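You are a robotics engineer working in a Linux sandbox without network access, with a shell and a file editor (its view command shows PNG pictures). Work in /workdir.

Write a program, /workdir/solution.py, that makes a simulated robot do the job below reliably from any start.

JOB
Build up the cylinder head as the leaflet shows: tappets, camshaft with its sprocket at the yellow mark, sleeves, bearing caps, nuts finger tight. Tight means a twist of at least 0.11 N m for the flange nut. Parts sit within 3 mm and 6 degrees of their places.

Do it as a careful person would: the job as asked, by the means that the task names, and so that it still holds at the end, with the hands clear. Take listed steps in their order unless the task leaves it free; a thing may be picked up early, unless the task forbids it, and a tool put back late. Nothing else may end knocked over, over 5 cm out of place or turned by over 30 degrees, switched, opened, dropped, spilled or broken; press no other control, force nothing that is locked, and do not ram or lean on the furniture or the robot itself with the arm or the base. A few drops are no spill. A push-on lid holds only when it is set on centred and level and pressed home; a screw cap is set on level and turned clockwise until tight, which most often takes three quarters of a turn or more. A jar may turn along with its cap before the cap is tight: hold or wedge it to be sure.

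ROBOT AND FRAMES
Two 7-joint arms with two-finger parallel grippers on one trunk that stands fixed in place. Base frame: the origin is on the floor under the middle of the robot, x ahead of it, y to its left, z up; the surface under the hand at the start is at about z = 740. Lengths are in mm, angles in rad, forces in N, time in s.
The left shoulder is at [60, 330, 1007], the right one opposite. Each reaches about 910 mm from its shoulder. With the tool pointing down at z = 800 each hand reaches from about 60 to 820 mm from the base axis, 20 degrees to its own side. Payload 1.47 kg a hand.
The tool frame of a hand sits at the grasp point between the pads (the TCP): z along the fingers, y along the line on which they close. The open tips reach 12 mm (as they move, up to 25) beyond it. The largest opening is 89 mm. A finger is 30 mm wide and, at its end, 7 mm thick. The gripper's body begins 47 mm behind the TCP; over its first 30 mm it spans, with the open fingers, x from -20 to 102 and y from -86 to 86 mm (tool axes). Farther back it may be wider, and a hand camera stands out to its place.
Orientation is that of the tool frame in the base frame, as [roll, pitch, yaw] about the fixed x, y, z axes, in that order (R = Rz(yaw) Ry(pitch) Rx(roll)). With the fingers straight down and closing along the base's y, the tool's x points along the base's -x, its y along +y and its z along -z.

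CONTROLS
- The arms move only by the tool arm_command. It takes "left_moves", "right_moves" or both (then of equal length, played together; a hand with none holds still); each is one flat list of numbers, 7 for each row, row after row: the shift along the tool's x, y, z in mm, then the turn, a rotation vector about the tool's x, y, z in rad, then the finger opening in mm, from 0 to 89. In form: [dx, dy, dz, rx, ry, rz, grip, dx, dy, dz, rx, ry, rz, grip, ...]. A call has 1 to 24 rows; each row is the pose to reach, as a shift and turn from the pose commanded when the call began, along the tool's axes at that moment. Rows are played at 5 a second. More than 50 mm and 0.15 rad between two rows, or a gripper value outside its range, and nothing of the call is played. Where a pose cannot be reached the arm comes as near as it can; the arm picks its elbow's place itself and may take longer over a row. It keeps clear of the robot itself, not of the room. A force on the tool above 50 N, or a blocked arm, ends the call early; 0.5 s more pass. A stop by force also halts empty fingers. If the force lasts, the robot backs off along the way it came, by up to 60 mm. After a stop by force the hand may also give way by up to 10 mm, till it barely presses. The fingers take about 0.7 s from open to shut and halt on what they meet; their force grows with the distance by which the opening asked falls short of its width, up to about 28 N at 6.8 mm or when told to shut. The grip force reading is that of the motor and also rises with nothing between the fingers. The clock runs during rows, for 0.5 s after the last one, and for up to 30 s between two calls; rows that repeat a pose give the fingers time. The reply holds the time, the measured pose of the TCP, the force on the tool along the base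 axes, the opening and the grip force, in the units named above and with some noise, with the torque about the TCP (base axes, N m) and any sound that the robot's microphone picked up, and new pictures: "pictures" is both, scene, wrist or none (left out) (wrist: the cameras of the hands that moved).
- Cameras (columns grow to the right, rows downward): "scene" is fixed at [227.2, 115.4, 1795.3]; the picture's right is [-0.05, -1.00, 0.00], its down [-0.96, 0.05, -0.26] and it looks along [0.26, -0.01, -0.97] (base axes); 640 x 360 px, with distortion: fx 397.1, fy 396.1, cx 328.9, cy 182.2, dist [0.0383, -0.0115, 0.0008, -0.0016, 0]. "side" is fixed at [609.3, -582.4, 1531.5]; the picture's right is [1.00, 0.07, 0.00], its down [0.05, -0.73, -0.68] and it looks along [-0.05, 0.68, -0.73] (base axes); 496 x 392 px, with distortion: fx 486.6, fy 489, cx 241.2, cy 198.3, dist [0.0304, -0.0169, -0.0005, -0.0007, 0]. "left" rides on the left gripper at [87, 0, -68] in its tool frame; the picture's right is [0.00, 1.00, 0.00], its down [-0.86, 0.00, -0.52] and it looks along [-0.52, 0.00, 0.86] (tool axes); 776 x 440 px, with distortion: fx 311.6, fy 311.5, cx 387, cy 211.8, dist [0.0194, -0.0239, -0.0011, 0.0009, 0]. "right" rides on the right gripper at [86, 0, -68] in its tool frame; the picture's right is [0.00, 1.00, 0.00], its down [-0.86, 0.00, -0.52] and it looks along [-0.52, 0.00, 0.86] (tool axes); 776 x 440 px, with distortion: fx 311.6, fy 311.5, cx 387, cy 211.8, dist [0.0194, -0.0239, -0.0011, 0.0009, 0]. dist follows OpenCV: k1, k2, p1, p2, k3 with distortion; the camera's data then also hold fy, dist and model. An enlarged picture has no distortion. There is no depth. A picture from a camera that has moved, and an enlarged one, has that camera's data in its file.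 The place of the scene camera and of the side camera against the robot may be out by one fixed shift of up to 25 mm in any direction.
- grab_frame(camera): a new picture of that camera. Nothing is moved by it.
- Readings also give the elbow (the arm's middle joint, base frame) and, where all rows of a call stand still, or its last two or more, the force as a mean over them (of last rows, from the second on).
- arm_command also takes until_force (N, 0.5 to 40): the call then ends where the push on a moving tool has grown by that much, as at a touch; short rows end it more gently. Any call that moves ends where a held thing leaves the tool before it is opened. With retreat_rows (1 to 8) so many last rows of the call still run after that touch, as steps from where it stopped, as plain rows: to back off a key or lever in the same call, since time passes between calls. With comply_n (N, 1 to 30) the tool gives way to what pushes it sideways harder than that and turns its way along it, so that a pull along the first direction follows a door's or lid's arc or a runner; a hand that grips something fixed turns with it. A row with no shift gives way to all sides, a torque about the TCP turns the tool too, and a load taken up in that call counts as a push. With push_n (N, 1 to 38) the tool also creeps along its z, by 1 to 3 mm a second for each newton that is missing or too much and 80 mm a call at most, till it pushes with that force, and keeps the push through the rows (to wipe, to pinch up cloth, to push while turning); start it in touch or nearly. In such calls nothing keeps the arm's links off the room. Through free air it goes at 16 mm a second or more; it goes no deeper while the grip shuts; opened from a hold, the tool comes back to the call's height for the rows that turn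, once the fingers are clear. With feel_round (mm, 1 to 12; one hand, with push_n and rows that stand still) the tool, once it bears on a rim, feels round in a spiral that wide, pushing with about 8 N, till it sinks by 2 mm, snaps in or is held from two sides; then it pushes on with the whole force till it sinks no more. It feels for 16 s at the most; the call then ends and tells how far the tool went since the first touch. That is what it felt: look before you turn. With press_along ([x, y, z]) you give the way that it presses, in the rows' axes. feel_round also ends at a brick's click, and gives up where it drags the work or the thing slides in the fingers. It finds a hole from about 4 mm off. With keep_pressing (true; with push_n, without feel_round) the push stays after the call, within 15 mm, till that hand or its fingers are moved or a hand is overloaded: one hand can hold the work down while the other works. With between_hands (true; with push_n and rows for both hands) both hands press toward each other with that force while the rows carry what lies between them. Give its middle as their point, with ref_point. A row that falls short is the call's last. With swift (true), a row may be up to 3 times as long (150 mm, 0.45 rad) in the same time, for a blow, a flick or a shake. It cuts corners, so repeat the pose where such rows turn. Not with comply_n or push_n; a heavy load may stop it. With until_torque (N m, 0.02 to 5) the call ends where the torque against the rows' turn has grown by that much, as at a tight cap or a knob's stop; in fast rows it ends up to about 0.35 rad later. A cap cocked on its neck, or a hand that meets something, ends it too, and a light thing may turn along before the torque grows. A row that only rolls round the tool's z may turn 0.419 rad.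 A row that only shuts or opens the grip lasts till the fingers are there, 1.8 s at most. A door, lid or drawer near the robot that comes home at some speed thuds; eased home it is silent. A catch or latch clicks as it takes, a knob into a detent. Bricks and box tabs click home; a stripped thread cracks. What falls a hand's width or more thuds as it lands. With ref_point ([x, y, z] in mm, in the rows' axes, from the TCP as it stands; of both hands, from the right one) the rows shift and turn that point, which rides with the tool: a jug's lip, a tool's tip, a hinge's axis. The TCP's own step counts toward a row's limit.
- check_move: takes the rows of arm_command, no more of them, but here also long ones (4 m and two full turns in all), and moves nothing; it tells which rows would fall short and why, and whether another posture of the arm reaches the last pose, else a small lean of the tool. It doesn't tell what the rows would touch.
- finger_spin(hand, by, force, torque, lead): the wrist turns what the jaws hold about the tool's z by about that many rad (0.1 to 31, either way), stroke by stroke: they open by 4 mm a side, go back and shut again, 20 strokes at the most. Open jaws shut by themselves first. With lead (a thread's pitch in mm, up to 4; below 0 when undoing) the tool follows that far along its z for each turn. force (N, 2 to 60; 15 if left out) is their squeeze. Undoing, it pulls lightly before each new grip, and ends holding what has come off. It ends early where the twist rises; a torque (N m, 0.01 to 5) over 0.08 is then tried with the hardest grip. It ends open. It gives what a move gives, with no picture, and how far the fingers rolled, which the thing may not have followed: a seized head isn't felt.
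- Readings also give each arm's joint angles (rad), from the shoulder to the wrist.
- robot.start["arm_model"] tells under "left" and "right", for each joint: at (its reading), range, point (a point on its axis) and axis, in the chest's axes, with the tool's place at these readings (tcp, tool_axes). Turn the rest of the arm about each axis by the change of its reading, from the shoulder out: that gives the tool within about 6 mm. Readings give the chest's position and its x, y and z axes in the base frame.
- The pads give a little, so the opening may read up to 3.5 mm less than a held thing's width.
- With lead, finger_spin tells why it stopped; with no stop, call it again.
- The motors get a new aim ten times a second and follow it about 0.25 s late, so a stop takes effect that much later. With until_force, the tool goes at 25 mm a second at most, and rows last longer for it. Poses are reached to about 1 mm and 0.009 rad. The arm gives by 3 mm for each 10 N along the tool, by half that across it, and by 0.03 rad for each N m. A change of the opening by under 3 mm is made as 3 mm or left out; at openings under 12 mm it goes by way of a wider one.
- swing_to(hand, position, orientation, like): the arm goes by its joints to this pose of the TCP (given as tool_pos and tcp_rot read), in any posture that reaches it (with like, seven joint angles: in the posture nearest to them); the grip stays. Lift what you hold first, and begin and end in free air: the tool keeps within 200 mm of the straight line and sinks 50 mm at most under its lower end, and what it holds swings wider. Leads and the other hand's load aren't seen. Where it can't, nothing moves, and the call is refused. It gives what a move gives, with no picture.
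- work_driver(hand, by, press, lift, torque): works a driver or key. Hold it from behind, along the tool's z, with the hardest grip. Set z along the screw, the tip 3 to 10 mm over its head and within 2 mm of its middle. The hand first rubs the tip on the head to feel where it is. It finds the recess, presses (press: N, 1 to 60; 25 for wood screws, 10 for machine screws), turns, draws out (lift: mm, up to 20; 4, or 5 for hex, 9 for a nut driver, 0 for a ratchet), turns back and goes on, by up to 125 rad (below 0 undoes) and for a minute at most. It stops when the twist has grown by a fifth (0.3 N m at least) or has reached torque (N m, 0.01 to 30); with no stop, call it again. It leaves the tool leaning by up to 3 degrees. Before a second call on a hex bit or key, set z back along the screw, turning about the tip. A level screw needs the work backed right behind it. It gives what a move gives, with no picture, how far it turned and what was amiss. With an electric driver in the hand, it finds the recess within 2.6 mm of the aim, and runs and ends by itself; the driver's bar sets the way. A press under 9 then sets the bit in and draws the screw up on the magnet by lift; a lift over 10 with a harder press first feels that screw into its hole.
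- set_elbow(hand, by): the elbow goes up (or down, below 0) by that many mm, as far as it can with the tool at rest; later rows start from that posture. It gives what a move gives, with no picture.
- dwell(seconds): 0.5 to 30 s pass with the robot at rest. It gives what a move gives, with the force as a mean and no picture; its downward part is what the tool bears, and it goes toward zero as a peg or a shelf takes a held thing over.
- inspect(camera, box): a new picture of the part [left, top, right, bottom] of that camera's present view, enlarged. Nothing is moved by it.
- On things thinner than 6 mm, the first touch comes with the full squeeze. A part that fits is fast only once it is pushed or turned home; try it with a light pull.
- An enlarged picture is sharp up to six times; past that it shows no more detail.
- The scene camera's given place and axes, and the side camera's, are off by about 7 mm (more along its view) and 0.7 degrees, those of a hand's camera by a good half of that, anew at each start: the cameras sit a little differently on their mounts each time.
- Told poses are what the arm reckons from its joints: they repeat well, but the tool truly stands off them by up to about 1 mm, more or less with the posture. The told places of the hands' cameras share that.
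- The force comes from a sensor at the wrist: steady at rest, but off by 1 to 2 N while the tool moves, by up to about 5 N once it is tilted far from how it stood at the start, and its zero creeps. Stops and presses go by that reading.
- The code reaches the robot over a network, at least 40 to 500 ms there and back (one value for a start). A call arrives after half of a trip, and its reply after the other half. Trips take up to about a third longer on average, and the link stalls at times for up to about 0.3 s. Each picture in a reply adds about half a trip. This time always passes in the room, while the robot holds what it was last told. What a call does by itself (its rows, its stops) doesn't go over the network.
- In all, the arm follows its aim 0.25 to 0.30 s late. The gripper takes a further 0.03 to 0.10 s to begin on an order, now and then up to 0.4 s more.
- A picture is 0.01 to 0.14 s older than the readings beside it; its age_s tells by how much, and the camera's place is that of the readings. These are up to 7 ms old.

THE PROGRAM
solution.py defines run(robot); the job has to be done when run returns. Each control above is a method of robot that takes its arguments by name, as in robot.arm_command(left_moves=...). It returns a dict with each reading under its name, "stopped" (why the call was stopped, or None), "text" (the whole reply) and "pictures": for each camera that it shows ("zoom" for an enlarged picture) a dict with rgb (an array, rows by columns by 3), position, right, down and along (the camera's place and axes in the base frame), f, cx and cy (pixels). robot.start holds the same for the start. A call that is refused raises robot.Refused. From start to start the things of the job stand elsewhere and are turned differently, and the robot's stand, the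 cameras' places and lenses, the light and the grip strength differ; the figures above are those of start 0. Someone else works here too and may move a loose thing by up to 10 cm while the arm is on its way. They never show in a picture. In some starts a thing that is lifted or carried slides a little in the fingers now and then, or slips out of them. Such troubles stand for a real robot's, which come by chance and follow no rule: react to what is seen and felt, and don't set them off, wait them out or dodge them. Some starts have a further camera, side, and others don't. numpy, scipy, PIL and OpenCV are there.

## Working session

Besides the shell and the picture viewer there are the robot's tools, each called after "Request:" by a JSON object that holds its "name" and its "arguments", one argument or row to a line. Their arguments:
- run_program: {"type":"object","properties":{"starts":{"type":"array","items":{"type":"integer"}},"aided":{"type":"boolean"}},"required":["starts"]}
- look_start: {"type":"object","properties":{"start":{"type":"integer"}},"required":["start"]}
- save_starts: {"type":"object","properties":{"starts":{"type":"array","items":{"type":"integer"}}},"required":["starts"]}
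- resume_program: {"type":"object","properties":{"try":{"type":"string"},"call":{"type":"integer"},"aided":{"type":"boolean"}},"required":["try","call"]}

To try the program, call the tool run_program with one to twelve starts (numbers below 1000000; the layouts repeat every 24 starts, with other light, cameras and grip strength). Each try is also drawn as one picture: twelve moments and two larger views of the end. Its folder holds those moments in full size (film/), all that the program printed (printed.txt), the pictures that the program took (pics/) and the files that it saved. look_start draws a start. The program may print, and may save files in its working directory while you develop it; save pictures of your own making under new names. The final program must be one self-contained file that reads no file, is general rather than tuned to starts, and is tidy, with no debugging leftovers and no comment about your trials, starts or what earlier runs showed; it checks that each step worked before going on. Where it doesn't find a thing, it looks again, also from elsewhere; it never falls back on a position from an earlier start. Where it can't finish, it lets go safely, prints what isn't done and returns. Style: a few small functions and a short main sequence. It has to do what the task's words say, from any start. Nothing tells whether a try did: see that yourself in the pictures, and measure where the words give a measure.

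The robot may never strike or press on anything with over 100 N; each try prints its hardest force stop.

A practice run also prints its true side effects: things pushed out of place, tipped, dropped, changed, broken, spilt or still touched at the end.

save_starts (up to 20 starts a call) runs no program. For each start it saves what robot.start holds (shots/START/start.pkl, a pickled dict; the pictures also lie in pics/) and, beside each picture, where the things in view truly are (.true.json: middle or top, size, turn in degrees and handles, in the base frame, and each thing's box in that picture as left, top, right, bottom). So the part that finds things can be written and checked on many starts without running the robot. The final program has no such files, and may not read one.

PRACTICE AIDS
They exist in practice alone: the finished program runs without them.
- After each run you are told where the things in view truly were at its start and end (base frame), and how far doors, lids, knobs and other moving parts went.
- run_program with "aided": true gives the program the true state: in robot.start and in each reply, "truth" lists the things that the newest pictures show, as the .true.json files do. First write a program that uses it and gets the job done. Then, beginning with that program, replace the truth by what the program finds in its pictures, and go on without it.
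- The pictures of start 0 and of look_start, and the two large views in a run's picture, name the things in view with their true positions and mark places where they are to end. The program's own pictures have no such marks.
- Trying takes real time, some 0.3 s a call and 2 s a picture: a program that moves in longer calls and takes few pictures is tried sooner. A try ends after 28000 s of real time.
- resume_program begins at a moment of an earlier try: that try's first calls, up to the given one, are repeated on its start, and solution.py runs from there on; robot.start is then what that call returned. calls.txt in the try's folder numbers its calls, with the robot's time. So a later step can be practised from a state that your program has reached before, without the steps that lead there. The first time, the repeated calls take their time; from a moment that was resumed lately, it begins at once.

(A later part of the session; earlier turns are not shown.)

```bash
cd /workdir && cat src/b_vision.py src/d_parts.py
```

```text
# ---------------------------------------------------------------- vision

class View:
    """One picture of a hand camera. `told` is the camera's pose as reported, `pose` as corrected."""

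    def __init__(self, picture, correction):
        self.rgb = cv2.GaussianBlur(picture["rgb"].astype(np.float32), (0, 0), 0.8)
        self.told = frame(*picture["position"])
        self.told[:3, :3] = Rotation.from_matrix(np.c_[picture["right"], picture["down"], picture["along"]]).as_matrix()
        self.pose = self.told @ correction
        self.eye = self.pose[:3, 3]
        self.focal = np.array([picture["f"], picture.get("fy", picture["f"])])
        self.centre = np.array([picture["cx"], picture["cy"]])
        self.size = np.array(self.rgb.shape[1::-1])
        self.lens = np.zeros(5) if picture.get("dist") is None else picture["dist"]
        self.fingers = []

    def project(self, points, pose=None):
        local = apply(inv(self.pose if pose is None else pose), points)
        x, y = np.clip(local[:, :2] / np.maximum(local[:, 2:], 1.0), -1.5, 1.5).T
        k1, k2, p1, p2, k3 = self.lens
        r2 = x * x + y * y
        bulge = 1 + r2 * (k1 + r2 * (k2 + r2 * k3))
        bent = np.c_[x * bulge + 2 * p1 * x * y + p2 * (r2 + 2 * x * x), y * bulge + 2 * p2 * x * y + p1 * (r2 + 2 * y * y)]
        return bent * self.focal + self.centre

    def inside(self, pixels, margin=4):
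        return ((pixels > margin) & (pixels < self.size - 1 - margin)).all(-1)

    def pixel_size(self, point):
        return apply(inv(self.pose), point)[2] / self.focal[0]

    def colours(self, pixels):
        return np.stack([map_coordinates(self.rgb[..., c], [pixels[..., 1], pixels[..., 0]], order=1, mode="nearest")
                         for c in range(3)], -1)

    def from_above(self, centre, half, step):
        """The level square about `centre` as if seen from straight above (columns x, rows y)."""
        ticks = np.arange(-int(half / step), int(half / step) + 1) * step
        x, y = np.meshgrid(ticks, ticks)
        pixels = self.project(centre + np.c_[x.ravel(), y.ravel(), np.zeros(x.size)]).reshape(*x.shape, 2)
        blur = step / self.pixel_size(centre) / 2
        rgb = cv2.GaussianBlur(self.rgb, (0, 0), blur) if blur > 0.7 else self.rgb
        return cv2.remap(rgb, pixels.astype(np.float32), None, cv2.INTER_LINEAR), self.inside(pixels), ticks


def edge_field(rgb):
    """Edge directions as doubled-angle vectors, of length near 1 at a clear edge in brightness and colour."""
    total = 0
    for layer, contrast in (rgb.mean(2), 6.0), (rgb[..., 0] - rgb[..., 2], 6.0):
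        dx, dy = (cv2.Sobel(layer, cv2.CV_32F, *order) / 8 for order in ((1, 0), (0, 1)))
        total = total + np.array([dx * dx - dy * dy, 2 * dx * dy]) / (dx * dx + dy * dy + contrast ** 2) / 2
    return total


def search(view, shape, guess, half, turns=(0.0,), step=None, count=1, blockers=()):
    """Slide and turn the shape's edges over the picture, up to `half` from `guess`; the best poses."""
    centre = np.r_[shape.middle(guess)[:2], apply(guess, [[0, 0, 0], [0, 0, shape.face]])[:, 2].max()]
    radius = norm(shape.edges[:, :3] - [0, 0, shape.face], axis=1).max() * 1.2
    step = max(step or radius / 120, view.pixel_size(centre))
    rgb, valid, ticks = view.from_above(centre, half + radius, step)
    edges = edge_field(rgb) * cv2.erode(valid.astype(np.uint8), None)
    reach = int(radius / step)
    best, best_turn = np.full(valid.shape, -1.0), np.zeros(valid.shape)
    for turn in turns:
        points, directions = shape.visible(spun(guess, turn, centre), view.eye, blockers)
        start, end = (view.eye + (p - view.eye) * (centre[2] - view.eye[2]) / (p[:, 2:] - view.eye[2])
                      for p in (points, points + directions / 10))
        angle = 2 * np.arctan2(*(end - start)[:, 1::-1].T)
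        cells = np.clip(np.round((start - centre)[:, :2] / step).astype(int) + reach, 0, 2 * reach)
        score = np.zeros(valid.shape)
        for layer, weights in zip(edges, (-np.cos(angle), -np.sin(angle))):
            kernel = np.zeros((2 * reach + 1,) * 2, np.float32)
            np.add.at(kernel, (cells[:, 1], cells[:, 0]), weights / max(len(points), 1))
            score += cv2.filter2D(layer.astype(np.float32), -1, kernel, borderType=cv2.BORDER_CONSTANT)
        best_turn[score > best] = turn
        best = np.maximum(best, score)
    best[~valid | (np.maximum(*np.meshgrid(abs(ticks), abs(ticks))) > half)] = -1
    rows, columns = np.nonzero((best == maximum_filter(best, max(3, int(10 / step)))) & (best > 0.1))
    order = np.argsort(-best[rows, columns])[:count]
    return [frame(ticks[c], ticks[r]) @ spun(guess, best_turn[r, c], centre) for r, c in zip(rows[order], columns[order])]


def edge_offsets(view, pixels, normals, span):
    """How far along its normal the clearest near edge lies from each pixel; nan where there is none."""
    steps = np.arange(-span - 1, span + 1.01, 0.5)
    line = pixels[:, None] + normals[:, None] * steps[:, None]
    along = normals[:, None, ::-1] * [1, -1]
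    profile = np.mean([view.colours(line + k * along) for k in (-1.5, 0, 1.5)], 0)
    slope = norm(profile[:, 2:] - profile[:, :-2], axis=2)
    before, here, after = slope[:, :-2], slope[:, 1:-1], slope[:, 2:]
    peaks = (here >= before) & (here > after) & (here > np.minimum(4.0, 1.8 + 0.05 * profile[:, 2:-2].mean(2)))
    merit = peaks * here / (here + 12.0) * np.exp(-(steps[2:-2] / span) ** 2)
    pick = np.arange(len(pixels)), merit.argmax(1)
    exact = (before[pick] - after[pick]) / np.minimum(before[pick] - 2 * here[pick] + after[pick], -1e-6) / 4
    return np.where(peaks[pick], steps[2:-2][pick[1]] + exact, np.nan)


FREE = np.array([5, 5, 5, 0.1, 0.1, 0.1])   # how far a fit may shift (mm) and turn (rad) a shape


def refine(view, shape, guess, slack, span=1.5, blockers=(), axes=None):
    """Fit the shape's edges to the picture, with `slack` along and about `axes` (its own if left out).

    Gives the pose and the share of the edges that were found."""
    axes = guess if axes is None else axes
    twist, pixel = np.zeros(6), view.pixel_size(guess[:3, 3])
    points, directions = shape.visible(guess, view.eye, view.fingers + list(blockers))
    shown = view.inside(view.project(points)) & (norm(np.cross(directions, unit(points - view.eye)), axis=1) > 0.3)
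    points, directions = points[shown], directions[shown]
    if len(points) < 20:
        return guess, 0.0
    along = unit(view.project(points + directions / 10) - view.project(points))
    normals, local = along[:, ::-1] * [-1, 1], apply(inv(axes), points)

    def pixels_at(twist):
        return view.project(apply(axes @ from_twist(twist * slack), local))

    for width in np.geomspace(max(span / pixel, 2.5), 2.0, 5):
        pixels = pixels_at(twist)
        offsets = edge_offsets(view, pixels, normals, width)
        found = np.isfinite(offsets)
        jacobian = np.stack([((pixels_at(twist + d) - pixels) * normals).sum(1) / 0.01 for d in np.eye(6) * 0.01], 1)[found]
        change = np.zeros(6)
        for _ in range(5):
            weights = 0.2 / (1 + ((offsets[found] - jacobian @ change) / (width / 3)) ** 2)
            change = np.linalg.solve(jacobian.T * weights @ jacobian + np.eye(6), jacobian.T * weights @ offsets[found] - twist)
        twist += change
    offsets = edge_offsets(view, pixels_at(twist), normals, 3.0 + 0.3 / pixel)
    return axes @ from_twist(twist * slack) @ inv(axes) @ guess, float(np.mean(np.abs(offsets) < 0.7 + 0.15 / pixel))


# ---------------------------------------------------------------- finding the loose parts

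SMALL_PARTS = [SMALL_TAPPET, LARGE_TAPPET, SLEEVE, CAP, NUT]
TILTS = [frame(pitch=tilt) for tilt in np.radians(range(-150, 181, 30))] + [frame(roll=-1.83), frame(roll=1.83)]   # how a fallen part may lie
LOOKOUTS = [(-140, -230), (-240, 0), (0, -70), (140, -230), (240, 0)]   # in the head's frame
FARTHER_LOOKOUTS = [(300, -160), (100, 120), (0, -300), (-300, -160), (-100, 120)]
CAMSHAFT_REST = [block(-75, 75, -28, 28, -34, -26)] + [block(x - 8, x + 8, -28, 28, -34, 0) for x in TOWERS]


class Cell:
    """The two hands and all that is known about the bench. Mounted parts are in the head's frame."""

    def __init__(self, robot):
        self.hands = [Hand(robot, side) for side in ("left", "right")]
        self.at_work, self.head, self.loose, self.mounted, self.rest = None, None, [], [], []
        self.found, self.views = [], {}   # the parts as first seen on the bench, and a picture from each lookout

    def note(self, part):
        self.loose.append(part)
        self.found.append(part)

    def misses(self, shape):
        return sum(part.shape is shape for part in self.loose + self.mounted) < sum(seat.shape is shape for seat in SEATS)

    def built(self, head):
        return [solid for part in self.mounted for solid in part.shape.placed(head @ part.pose)]

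    def solids(self):
        return HEAD.placed(self.head) + self.built(self.head) + self.rest + [solid for part in self.loose for solid in part.solids]

    def without(self, part):
        cell = copy(self)
        cell.loose = [other for other in self.loose if other is not part]
        return cell

    def clear_for(self, hand):
        for other in self.hands:
            if other is not hand:
                other.park()
        self.at_work = hand
        return hand


def unlike_wood(rgb, valid):
    """Which cells show bare wood, and which differ clearly from the wood around them."""
    warmth = np.log((rgb[..., 0] + 5) / (rgb[..., 2] + 5))
    warm = valid & (warmth > 0.2)
    usual = np.median(warmth[warm])
    wood = (valid & (abs(warmth - usual) < 0.55 * usual) & (rgb[..., 0] > 0.5 * np.median(rgb[warm, 0]))).astype(np.float32)
    ground = cv2.GaussianBlur(rgb * wood[..., None], (0, 0), 10) / (cv2.GaussianBlur(wood, (0, 0), 10)[..., None] + 1e-6)
    ratio = np.log((rgb + 10) / (ground + 10))
    return wood > 0, valid & ((abs(ratio).max(2) > 0.5) | (abs(ratio[..., 0] - ratio[..., 2]) > 0.55 * usual))


def islands(odd, wood):
    """The boxes of the small odd patches that have mostly wood around them."""
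    patches, _ = label(cv2.morphologyEx(odd.astype(np.uint8), cv2.MORPH_CLOSE, None))
    for number, box in enumerate(find_objects(patches), 1):
        patch = (patches == number).astype(np.uint8)
        if patch.sum() > 20 and all(0 < side.start and side.stop < min(len(odd), side.start + 80) for side in box):
            shore = cv2.dilate(patch, None, iterations=7) > cv2.dilate(patch, None, iterations=2)
            if wood[shore].mean() > 0.62:
                yield box


def is_brass(view, pose):
    wall = apply(pose, np.vstack([ring(5.2, z)[:, :3] for z in (11, 16)]))
    red, _, blue = view.colours(view.project(wall)).T + 5
    return np.median(red / blue) > 1.6


def locate(view, shape, guess, play, turns=(0.0,), count=1, blockers=()):
    """Fits of a part that rests near `guess`, as (pose, score), the best first."""
    poses = search(view, shape, guess, play, turns, count=count, blockers=view.fingers) + [guess] * (count == 1)
    poses += [pose @ frame(yaw=np.pi) for pose in poses if shape is CAP]
    slack = np.array([5, 5, 0, 0, 0, 0 if len(shape.turns) == 1 and abs(guess[2, 2]) > 0.9 else 0.2])
    fits = [refine(view, shape, pose, slack, blockers=blockers, axes=frame(*shape.middle(pose))) for pose in poses]
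    return sorted(fits, key=lambda fit: -fit[1])


def identify(hand, cell, point, size):
    """Enlarge a spot on the bench and note the parts that stand there."""
    view, fits = hand.look(point, 2 * size + 70), []
    for shape in (shape for shape in SMALL_PARTS if shape is not CAP or size > 50):
        for pose, score in locate(view, shape, frame(*point[:2], BENCH), size / 2 + 8, shape.turns, 2):
            if score > 0.5 and (shape not in (NUT, SLEEVE) or is_brass(view, pose) == (shape is SLEEVE)):
                fits.append((score ** 2 * len(shape.visible(pose, view.eye)[0]), Part(shape, pose)))
    for _, part in sorted(fits, key=lambda fit: -fit[0]):
        if distance_to(cell.solids())(part.middle[None])[0] > 5:
            cell.note(part)


class Overhead:
    """A picture redrawn as a map of the bench around a point, with the cells that show wood and those that do not."""

    def __init__(self, view, around, half):
        self.view, self.half, self.centre = view, half, np.r_[around[:2], BENCH + 10]
        self.rgb, self.valid, self.ticks = view.from_above(self.centre, half, 1.5)
        self.valid &= ~self.covered(view.fingers, 4)
        self.wood, self.odd = unlike_wood(self.rgb, self.valid)

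    def covered(self, solids, margin=0):
        """Which cells the solids hide."""
        eye, mask = self.view.eye, np.zeros(self.rgb.shape[:2], np.uint8)
        for solid in solids:
            rays = solid.skin(1000) - eye
            points = eye + rays * (self.centre[2] - eye[2]) / np.minimum(rays[:, 2:], -5)
            cells = np.round(((points - self.centre)[:, :2] - self.ticks[0]) / 1.5).astype(np.int32)
            cv2.fillConvexPoly(mask, cv2.convexHull(cells), 1)
        return cv2.dilate(mask, np.ones((1 + 2 * int(margin / 1.5),) * 2, np.uint8)) > 0

    def shows_gone(self, part):
        place = self.covered(part.solids)
        return (place.sum() > 50 and norm(part.middle - self.centre) < self.half - 40
                and self.valid[place].mean() > 0.9 and self.odd[place].mean() < 0.1)

    def differs_from(self, earlier):
        """Which cells have another brightness or colour than in an earlier picture from the same place."""
        rgb, valid, _ = earlier.from_above(self.centre, self.half, 1.5)
        new, old = (np.log(image + 20) @ np.float32([[0.3, 1.5], [0.4, 0], [0.3, -1.5]]) for image in (self.rgb, rgb))
        old += np.median((new - old)[self.wood & valid], axis=0)
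        return valid & (np.maximum(new - cv2.dilate(old, None), cv2.erode(old, None) - new).max(2) > 0.25)


def take_stock(hand, cell, overhead):
    """Forget the parts that have gone from this map, and add those that stand alone on the bare bench."""
    cell.loose = [part for part in cell.loose if not overhead.shows_gone(part)]
    known, ticks = overhead.covered(cell.solids(), 6), overhead.ticks
    for rows, columns in islands(overhead.odd & ~known, overhead.wood & ~known):
        size = max(np.ptp(ticks[rows]), np.ptp(ticks[columns]))
        identify(hand, cell, overhead.centre + [ticks[columns].mean(), ticks[rows].mean(), 0], size)


def find_camshaft(hand, cell, view):
    guess = frame(*view.eye[:2], BENCH + 34, heading(cell.head))
    for pose in search(view, CAMSHAFT, guess, 220, CAMSHAFT.turns, 2.0, 2, view.fingers):
        near = hand.look(pose[:3, 3], 380)
        for pose, score in locate(near, CAMSHAFT, pose, 25, np.radians([-2, -1, 0, 1, 2])):
            if score > 0.4:
                cell.note(Part(CAMSHAFT, pose))
                cell.rest = [solid.moved(pose) for solid in CAMSHAFT_REST]
                return


def vantage(cell, eyes, best_lean):
    """The hand, made ready, and its poses that bring the camera nearest to these points, looking down."""
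    options = []
    for hand, yaw, lean in itertools.product(cell.hands, (0, -0.6, 0.6, -1.2, 1.2), (0.3, 0.54)):
        poses = [hand.camera_over(np.array(eye), 0, yaw, lean) for eye in eyes]
        off = norm([(pose @ hand.mount)[:3, 3] - eye for pose, eye in zip(poses, eyes)])
        options.append((off + 20 * abs(yaw) + 60 * abs(lean - best_lean) + 10 * abs(hand.bearing(poses[0])), hand, poses))
    _, hand, poses = min(options, key=lambda option: option[0])
    cell.clear_for(hand).grip = 15.0
    return hand, poses


def look_down(cell, lookout):
    hand, poses = vantage(cell, [apply(cell.head, [*lookout, 340])], 0.54)
    hand.travel(poses[0])
    view = hand.look()
    return hand, Overhead(view, view.eye, 300)


def survey(cell, lookouts=LOOKOUTS):
    """Note the parts that stand on the bench, and keep the pictures to compare with."""
    for lookout in lookouts:
        hand, overhead = look_down(cell, lookout)
        cell.views[lookout] = overhead.view
        if cell.misses(CAMSHAFT):
            find_camshaft(hand, cell, overhead.view)
        take_stock(hand, cell, overhead)


# ---------------------------------------------------------------- finding a part that has fallen or been moved

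def new_spots(cell, overhead, earlier, shape):
    """The points where something of about this size has appeared, the clearest first."""
    changed = overhead.differs_from(earlier) | overhead.covered([part.solids[0] for part in cell.found if part.shape is shape])
    new = changed & overhead.odd & ~overhead.covered(cell.built(cell.head) + [s for part in cell.loose for s in part.solids], 2)
    share = cv2.GaussianBlur(new.astype(np.float32), (0, 0), shape.face / 4)
    rows, columns = np.nonzero((share == maximum_filter(share, 25)) & (share > 0.35))
    solid, eye = distance_to(cell.solids()), overhead.view.eye
    for k in np.argsort(-share[rows, columns])[:4]:
        ray = np.linspace(eye, overhead.centre + [overhead.ticks[columns[k]], overhead.ticks[rows[k]], 0], 120)
        hits = np.flatnonzero(solid(ray) < 0)
        yield ray[hits[0] - 4 if len(hits) else -1]


def changes(cell, shape):
    """Such points as seen from one lookout after another."""
    for lookout in LOOKOUTS:
        _, overhead = look_down(cell, lookout)
        cell.loose = [part for part in cell.loose if not overhead.shows_gone(part)]
        yield from new_spots(cell, overhead, cell.views[lookout], shape)


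def fit_in_both(views, shape, pose, around):
    """Move a pose from the first picture along its line of sight until it suits the second too and rests on something.

    Gives the pose and its score."""
    sight, room = unit(shape.middle(pose) - views[0].eye), distance_to(around)

    def fit(view, start, slack, span):
        axes = frame(*shape.middle(start), np.arctan2(sight[1], sight[0]), np.arccos(sight[2]))
        found, score = refine(view, shape, start, np.array(slack), span, around, axes)
        return found, score - 0.015 * max(0, abs(room(apply(found, shape.edges[:, :3])).min()) - 2)

    pose, _ = max((fit(views[1], frame(*sight * by) @ pose, [0.5, 0.5, 4, 0.1, 0.1, 0.03], 2.0) for by in range(-30, 31, 5)),
                  key=lambda result: result[1])
    first = fit(views[0], pose, [2, 2, 0.1, 0.1, 0.1, 0.1], 1.5)
    second = fit(views[1], first[0], [0.5, 0.5, 3, 0.02, 0.02, 0.01], 1.0)
    return second[0], (first[1] + second[1]) / 2


def examine(cell, shape, point):
    """See a spot from two sides; the best fit of the part there, however it may lie, as (pose, score)."""
    views, fits = [], []
    around = within(80, point, cell.solids())
    hand, poses = vantage(cell, [[*(point + side * cell.head[:3, 0])[:2], BENCH + 320] for side in (-55, 55)], 0.3)
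    for pose in poses:
        hand.travel(pose)
        views.append(hand.look(point, 140))
    for tilt, pair in itertools.product(TILTS, (views, views[::-1])):
        turns = shape.turns if abs(tilt[2, 2]) > 0.9 else ALL_ROUND[:18]
        for pose, score in locate(pair[0], shape, frame(*point - shape.middle(tilt)) @ tilt, 22, turns, 2, around):
            pose, score = fit_in_both(pair, shape, pose, around) if score > 0.33 else (pose, score)
            DEBUG("    ident", shape.name, shape.middle(pose).round(), pose[:3, 2].round(1), "%.2f" % score) if score > 0.45 else 0
            if score > 0.5 and distance_to(around)(shape.middle(pose)[None])[0] > 2:
                fits.append((pose, score))
    return max(fits, key=lambda fit: (fit[1] - 0.4) * sum(len(shape.visible(fit[0], view.eye, around)[0]) for view in views),
               default=(None, 0.0))


def search_for(cell, shape, hints=()):
    """If such a part is missing, look at the hinted points, then wherever something has changed, then farther out."""
    pose, score = None, 0.0
    for point in itertools.chain(hints, changes(cell, shape)) if cell.misses(shape) and shape in SMALL_PARTS else ():
        pose, score = max((pose, score), examine(cell, shape, point), key=lambda fit: fit[1])
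        if score > 0.68:
            break
    if score:
        cell.loose.append(Part(shape, pose @ frame(z=shape.face, pitch=np.pi) if shape is SLEEVE and pose[2, 2] < 0 else pose))
    for lookout in FARTHER_LOOKOUTS:
        if cell.misses(shape):
            survey(cell, [lookout])
```

```bash
cd /workdir && cat src/e_plan.py
```

```text
# ---------------------------------------------------------------- choosing how to hold a part

LEANS = np.radians([-22, -12, 0, 8, 15, 20, 25, 30, 35, 41])
FINELY = np.radians(np.arange(0, 360, 5))
STROKE = np.pi / 3   # a nut is turned on by one flat at a time


@dataclass
class Grasp:
    pose: np.ndarray   # of the tool, in the part's frame
    width: float
    cost: float
    spare: float = 11.0   # how much wider the fingers are on their way down


@dataclass
class Handling:
    """How a kind of part is held, and how it goes onto its seat."""
    grasps: list
    pick_turns: list     # turns about the upright that leave the part the same
    seat_turns: list     # the same for its seat
    entry: float         # height above the seat at which it first meets the head
    drops: list          # heights above the seat at which it may be let go
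    presses: list        # ways to set the finger tips on its top


def pinch(width, height, along, lean, yaw=0.0, cost=0.0):
    """The grasp that has the point `along` the edge of the finger tips at `height` on the part's axis."""
    return Grasp(frame(z=height) @ attitude(yaw, lean) @ frame(-along, 0, -tip_length(width)), width, cost + 12 * abs(lean - 0.15))


def pinches(width, height, along, yaws=(0.0,), cost=0.0):
    """Such grasps at every lean; the more the tool leans, the more `along` counts."""
    return [pinch(width, height, along * np.clip(lean / 0.3, -1, 1), lean, yaw, cost) for yaw in yaws for lean in LEANS]


def tappet_grasps(width):
    return pinches(width, 17, -3) + pinches(width, 18, 8, cost=3) + pinches(width, 17, -9, cost=3) + pinches(width, 21, 8, cost=12)


def nut_grasps():
    """Just above the flange; the more the tool leans, the nearer to the pads' lower corner."""
    return [pinch(13, 4.3 + min(6, 15 - abs(along)) * abs(np.sin(lean)), along, lean)
            for lean, along in zip(LEANS, -13 * np.tanh(LEANS / 0.35))]


def lobe_grasps():
    """Across the lobe that is nearest to the camshaft's balance point, leaning round the shaft."""
    grasps, lobe = [], lobe_outline(0, np.radians(26))[:, :3]
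    for yaw, lean in itertools.product((0, np.pi), LEANS):
        tool = frame(18, roll=lean) @ attitude(yaw)
        across = lobe @ tool[:3, 1]
        width = np.ptp(across)
        grasps.append(Grasp(tool @ frame(0, across.min() + width / 2, 14 - tip_length(width)), width, 12 * abs(lean - 0.15)))
    return grasps


def presses(height, width=0, alongs=(-13,)):
    """With the lowest corner of the shut fingers, or with their edges on both sides of a stud."""
    return [pinch(width, height, along, lean, cost=80 * lean) for lean in LEANS[LEANS >= 0] for along in alongs]


HANDLING = {
    SMALL_TAPPET: Handling(tappet_grasps(28), ALL_ROUND, FINELY, 20, [2, 5, 8, 10], presses(28)),
    LARGE_TAPPET: Handling(tappet_grasps(33), ALL_ROUND, FINELY, 20, [2, 5, 8, 10], presses(28)),
    CAMSHAFT: Handling(lobe_grasps(), [0], [0], 16, [0], []),
    SLEEVE: Handling(pinches(12, 7, -8), ALL_ROUND, ALL_ROUND, 35, [8, 12, 16, 20], presses(16, 9, (-7, 0, 7))),
    CAP: Handling(pinches(19.7, 13, 0, (QUARTER, -QUARTER)) + pinches(71.7, 8, -4, (0, np.pi), 15),
                  [0], [0], 30, [0, 2, 4, 6], presses(20)),
    NUT: Handling(nut_grasps(), np.arange(6) * STROKE, ALL_ROUND, 8, [0], []),
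}


@lru_cache
def gripper_points(shut, wide):
    """Points on the fingers, as they sweep between two openings, and on the rest of the gripper."""
    fingers = [solid.skin(4.5) for solid in finger_solids(shut)[::4] + finger_solids(wide)]
    return np.vstack(fingers), np.vstack([solid.skin(10.0) for solid in body_solids(wide)])


def unmapped(cell, pose):
    """What lies farther out than the work and this pose: the leaflet slopes up behind, other things stand to the right."""
    x, y, _ = apply(inv(cell.head), pose[:3, 3])
    return [block(-900, 900, 0, 500, -500, 0).moved(cell.head @ frame(y=max(90, y + 25), roll=1.0)),
            block(max(300, x + 40), 900, 0, 500, 0, 200).moved(cell.head)]


def crowding_near(cell, pose):
    """A function that gives the cost of a tool pose near `pose`: infinite where the gripper would touch."""
    beyond, solids = distance_to(unmapped(cell, pose)), cell.solids()
    close, near = (distance_to(within(reach, pose[:3, 3], solids)) for reach in (75, 150))

    def crowding(tool, shut, wide):
        fingers, body = (apply(tool, points) for points in gripper_points(shut, wide))
        room = close(fingers).min() - 1
        room = min(room, near(body).min() - 4) if room > -0.7 else room
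        return np.inf if room <= -0.7 else 15 * np.exp(-room / 2) + 40 * (room < 0) + max(0, -beyond(body).min())

    return crowding


def strain(hand, tool):
    """A cost for working at this pose and coming down to it from above; infinite out of reach."""
    comfort = min(hand.comfort(tool), hand.comfort(raised(tool, CLEAR - tool[2, 3]))) if tool[2, 2] < -0.45 else -1
    twist = abs(heading(tool) - hand.bearing(tool))
    return np.inf if comfort < 0 else 20 * np.exp(-comfort / 15) + twist ** 2 + 60 * (1 + tool[2, 2]) ** 2


def cheapest(options, extra):
    """Of (cost, choice) pairs, the one that is cheapest with the slowly computed `extra(choice)` added."""
    best = np.inf, None
    for cost, choice in sorted(options, key=lambda option: option[0]):
        if cost < best[0]:
            more, result = extra(choice)
            if cost + more < best[0]:
                best = cost + more, result
    return best


@dataclass
class Plan:
    hand: Hand
    part: Part
    grasp: Grasp
    start: np.ndarray   # the part's pose, turned so that the grasp fits it
    goal: np.ndarray    # the same where it is to go
    drop: float
    held: np.ndarray = None   # the part's pose in the tool's frame, once it is taken
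    home: np.ndarray = None   # the tool's pose that has the part on its seat, once it is on the way there

    @property
    def on_bench(self):
        return self.goal[2, 3] < BENCH + 40


def plan_move(cell, part, goal, handling):
    """The easiest way to carry the part to the pose `goal` in one grasp, as (cost, plan)."""
    sweep = np.linspace(0, -STROKE, 4) if part.shape is NUT and goal[2, 3] > BENCH + 40 else [0]
    here, there = (crowding_near(cell.without(part), pose) for pose in (part.pose, goal))

    def picking(hand, grasp):
        starts = [part.pose @ frame(yaw=turn) for turn in handling.pick_turns]
        return cheapest([(strain(hand, start @ grasp.pose), start) for start in starts],
                        lambda start: (here(start @ grasp.pose, grasp.width + 1, grasp.width + grasp.spare), start))

    def letting_go(grasp, seat):
        return cheapest([(drop / 2, drop) for drop in handling.drops], lambda drop: (max(
            there(raised(spun(seat, turn), drop) @ grasp.pose, grasp.width + 1, grasp.width + 7) for turn in sweep), (seat, drop)))

    def placing(hand, grasp):
        seats = [spun(goal, turn, part.shape.middle(goal)) for turn in handling.seat_turns]
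        return cheapest([(max(strain(hand, spun(seat, turn) @ grasp.pose) for turn in sweep), seat) for seat in seats],
                        lambda seat: letting_go(grasp, seat))

    def carrying(choice):
        first, start = picking(*choice)
        second, end = placing(*choice) if start is not None else (np.inf, None)
        return first + second, end and Plan(choice[0], part, choice[1], start, *end)

    return cheapest([(grasp.cost, (hand, grasp)) for hand in cell.hands for grasp in handling.grasps], carrying)


def free_places(cell, part):
    """A roomy place before each end of the head. They lie between places where parts stood, and so on the bench."""
    places = np.array([[*(a.pose + b.pose)[:2, 3] / 2, BENCH] for a, b in itertools.combinations(cell.found, 2)])
    x, y, _ = apply(inv(cell.head), places).T
    costs = 0.1 * abs(x) + 0.4 * abs(y + 170) - np.minimum(distance_to(cell.without(part).solids())(places + [0, 0, 10]), 70)
    return [places[np.argmin(costs + 1000 * (x * side < 0))] for side in (-1, 1)]


def plan_stopover(cell, part, goal):
    """The easiest first leg by way of a free place on the bench, where the part can be taken anew, as (cost, plan)."""
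    handling = HANDLING[part.shape]
    turns = (0, -1, 1) if part.shape is CAP else (0,)
    stops = [frame(*place, heading(goal) + turn) for place in free_places(cell, part) for turn in turns]
    return cheapest([(plan_move(cell, Part(part.shape, stop), goal, handling)[0], stop) for stop in stops],
                    lambda stop: plan_move(cell, part, stop, replace(handling, drops=[0])))


@lru_cache
def all_grasps(shape, spare=11.0, slants=(0, QUARTER)):
    """From all sides, closing across the part, along its axis or at slants between; a nut is taken by its flange."""
    bites = [(0, 10), (-8, 7), (8, 7), (0, 4), (-12, 3), (12, 3), (0, 1.5), (-16, 4), (16, 4), (0, -3)]   # the last need flat ends
    grasps = []
    for axes in [frame(roll=slant) for slant in slants] + [frame(yaw=QUARTER)] * (shape is CAP):
        across, ends = shape.edges[:, :3] @ axes[:3, 1], axes[2, 1] > 0.99
        middle = frame(z=1.5 if shape is NUT and axes[2, 1] == 0 else shape.face / 2) @ axes
        for lean, yaw in itertools.product(np.radians(range(-3, 357, 15)), (0, np.pi)):
            for rank, (along, depth) in enumerate(bites if ends else bites[:7]):
                pose = middle @ attitude(yaw, lean) @ frame(-along, 0, depth - tip_length(np.ptp(across)))
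                grasps.append(Grasp(pose, np.ptp(across), 3.0 * rank, spare))
    return grasps


def plan_laying(cell, part, grasps, goals, turns=ALL_ROUND[::2], drops=(0, 4, 8, 12)):
    """The easiest way to lay the part down at one of the (cost, pose) goals, as (cost, plan)."""
    spins = [0] if part.shape is CAP else ALL_ROUND[::2]
    return cheapest([(cost + apart(goal, part.pose) / 20, goal) for cost, goal in goals], lambda goal: plan_move(
        cell, part, goal, Handling([grasp for grasp in grasps if (goal @ grasp.pose)[2, 2] < -0.5], spins, turns, 0, drops, [])))


def plan_standing(cell, part, places):
    """The same for setting it down so nearly upright that it rocks onto its foot. A sleeve stands on either end."""
    tilt, ends = 0.65 if part.shape is NUT else 0.4, (0, np.pi) if part.shape is SLEEVE else (0,)
    goals = [(8 * abs(way), part.shape.laid(frame(pitch=end + way * tilt), place))
             for way, end, place in itertools.product((0, 1, -1), ends, places)]
    return plan_laying(cell, part, all_grasps(part.shape), goals, drops=(0, 3, 6))


def plan_sidelong(cell, part, places):
    """The same for laying it on its side where it can be stood up next."""
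    shape, goals = part.shape, []
    for place, turn, way in itertools.product(places, ALL_ROUND[::6], (1, -1) if shape is CAP else (1,)):
        level, steep = (shape.laid(frame(yaw=turn, pitch=way * tilt), place) for tilt in (1.8 if shape is NUT else QUARTER, 1.95))
        cost, _ = plan_standing(cell.without(part), Part(shape, level), [place])
        goals += [(cost, level), (cost + 8, steep)]
    return plan_laying(cell, part, all_grasps(shape), goals, [0])


def plan_righting(cell, part):
    """Stand a fallen or hemmed-in part up on a free place, else lay it there on its side, else bring it there as it lies."""
    places = free_places(cell, part)
    cramped = all_grasps(part.shape, 5.0, tuple(np.radians(range(-72, 91, 18))))
    return (plan_standing(cell, part, places)[1] or plan_sidelong(cell, part, places)[1]
            or plan_laying(cell, part, cramped, [(0, part.shape.laid(part.pose, place)) for place in places])[1])


def plan_clearing(cell, goal):
    """Move away a part that would be hard to get at under the camshaft's sprocket."""
    overhang = distance_to(CAMSHAFT.placed(goal))
    for part in cell.loose:
        if part.shape is not CAMSHAFT and overhang(np.array([[*part.middle[:2], goal[2, 3]]]))[0] < 60:
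            return plan_stopover(cell, part, frame(*part.pose[:3, 3]) @ frame(-150))[1]


def choose(cell, seat):
    """The next move that brings a part to this seat or nearer to it."""
    search_for(cell, seat.shape)
    goal, parts = cell.head @ seat.pose, [part for part in cell.loose if part.shape is seat.shape]
    strays = [part for part in parts if not part.upright or part.pose[2, 3] > BENCH + 40]
    plan = plan_righting(cell, strays[0]) if strays else plan_clearing(cell, goal) if seat.shape is CAMSHAFT else None
    parts = [part for part in parts if part.upright]
    if parts and not plan:
        cost, plan = cheapest([(apart(part.pose, goal) / 50, part) for part in parts],
                              lambda part: plan_move(cell, part, goal, HANDLING[seat.shape]))
        if cost > 60 and seat.shape is not CAMSHAFT:
            _, plan = cheapest([(cost, None)] + [(15, part) for part in parts],
                               lambda part: plan_stopover(cell, part, goal) if part else (0, plan))
            plan = plan or plan_righting(cell, parts[0])
    if not plan:
        raise Trouble(f"no {seat.shape.name} was found where it can be taken")
    return plan


def plan_way(cell, plan, goal):
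    """The straight way to the tool pose `goal`, rising no more than the held part and the gripper need to pass."""
    width, start = plan.grasp.width, plan.hand.aim
    points = np.vstack([*gripper_points(width, width), *(solid.skin(6.0) for solid in plan.part.shape.placed(plan.held))])
    room = distance_to(cell.solids() + unmapped(cell, plan.start) + [post(3000, 0, BENCH + 28)])
    way, height = [], min(start[2, 3], goal[2, 3])
    for pose in [start] + line(start, goal, 14.0):
        while height < CRUISE and room(apply(raised(pose, height - pose[2, 3]), points)).min() < 8:
            height += 4
        way[-1:] = [raised(step, height - step[2, 3]) for step in way[-1:] + [pose]]
    return way


def plan_press(cell, seat):
    """The easiest way to set the finger tips on the seated part: a hand, and a grasp in the head's frame."""
    crowding = crowding_near(cell, cell.head @ seat.pose)
    grasps = [Grasp(seat.pose @ frame(yaw=turn) @ press.pose, press.width, press.cost)
              for press in HANDLING[seat.shape].presses for turn in ALL_ROUND]
    options = [(grasp.cost + strain(hand, cell.head @ grasp.pose), (hand, grasp)) for hand in cell.hands for grasp in grasps]
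    choice = cheapest(options, lambda c: (crowding(cell.head @ c[1].pose, c[1].width * 1.4, c[1].width * 2), c))[1]
    if not choice:
        raise Trouble(f"the {seat.shape.name} cannot be pressed home")
    return choice
```

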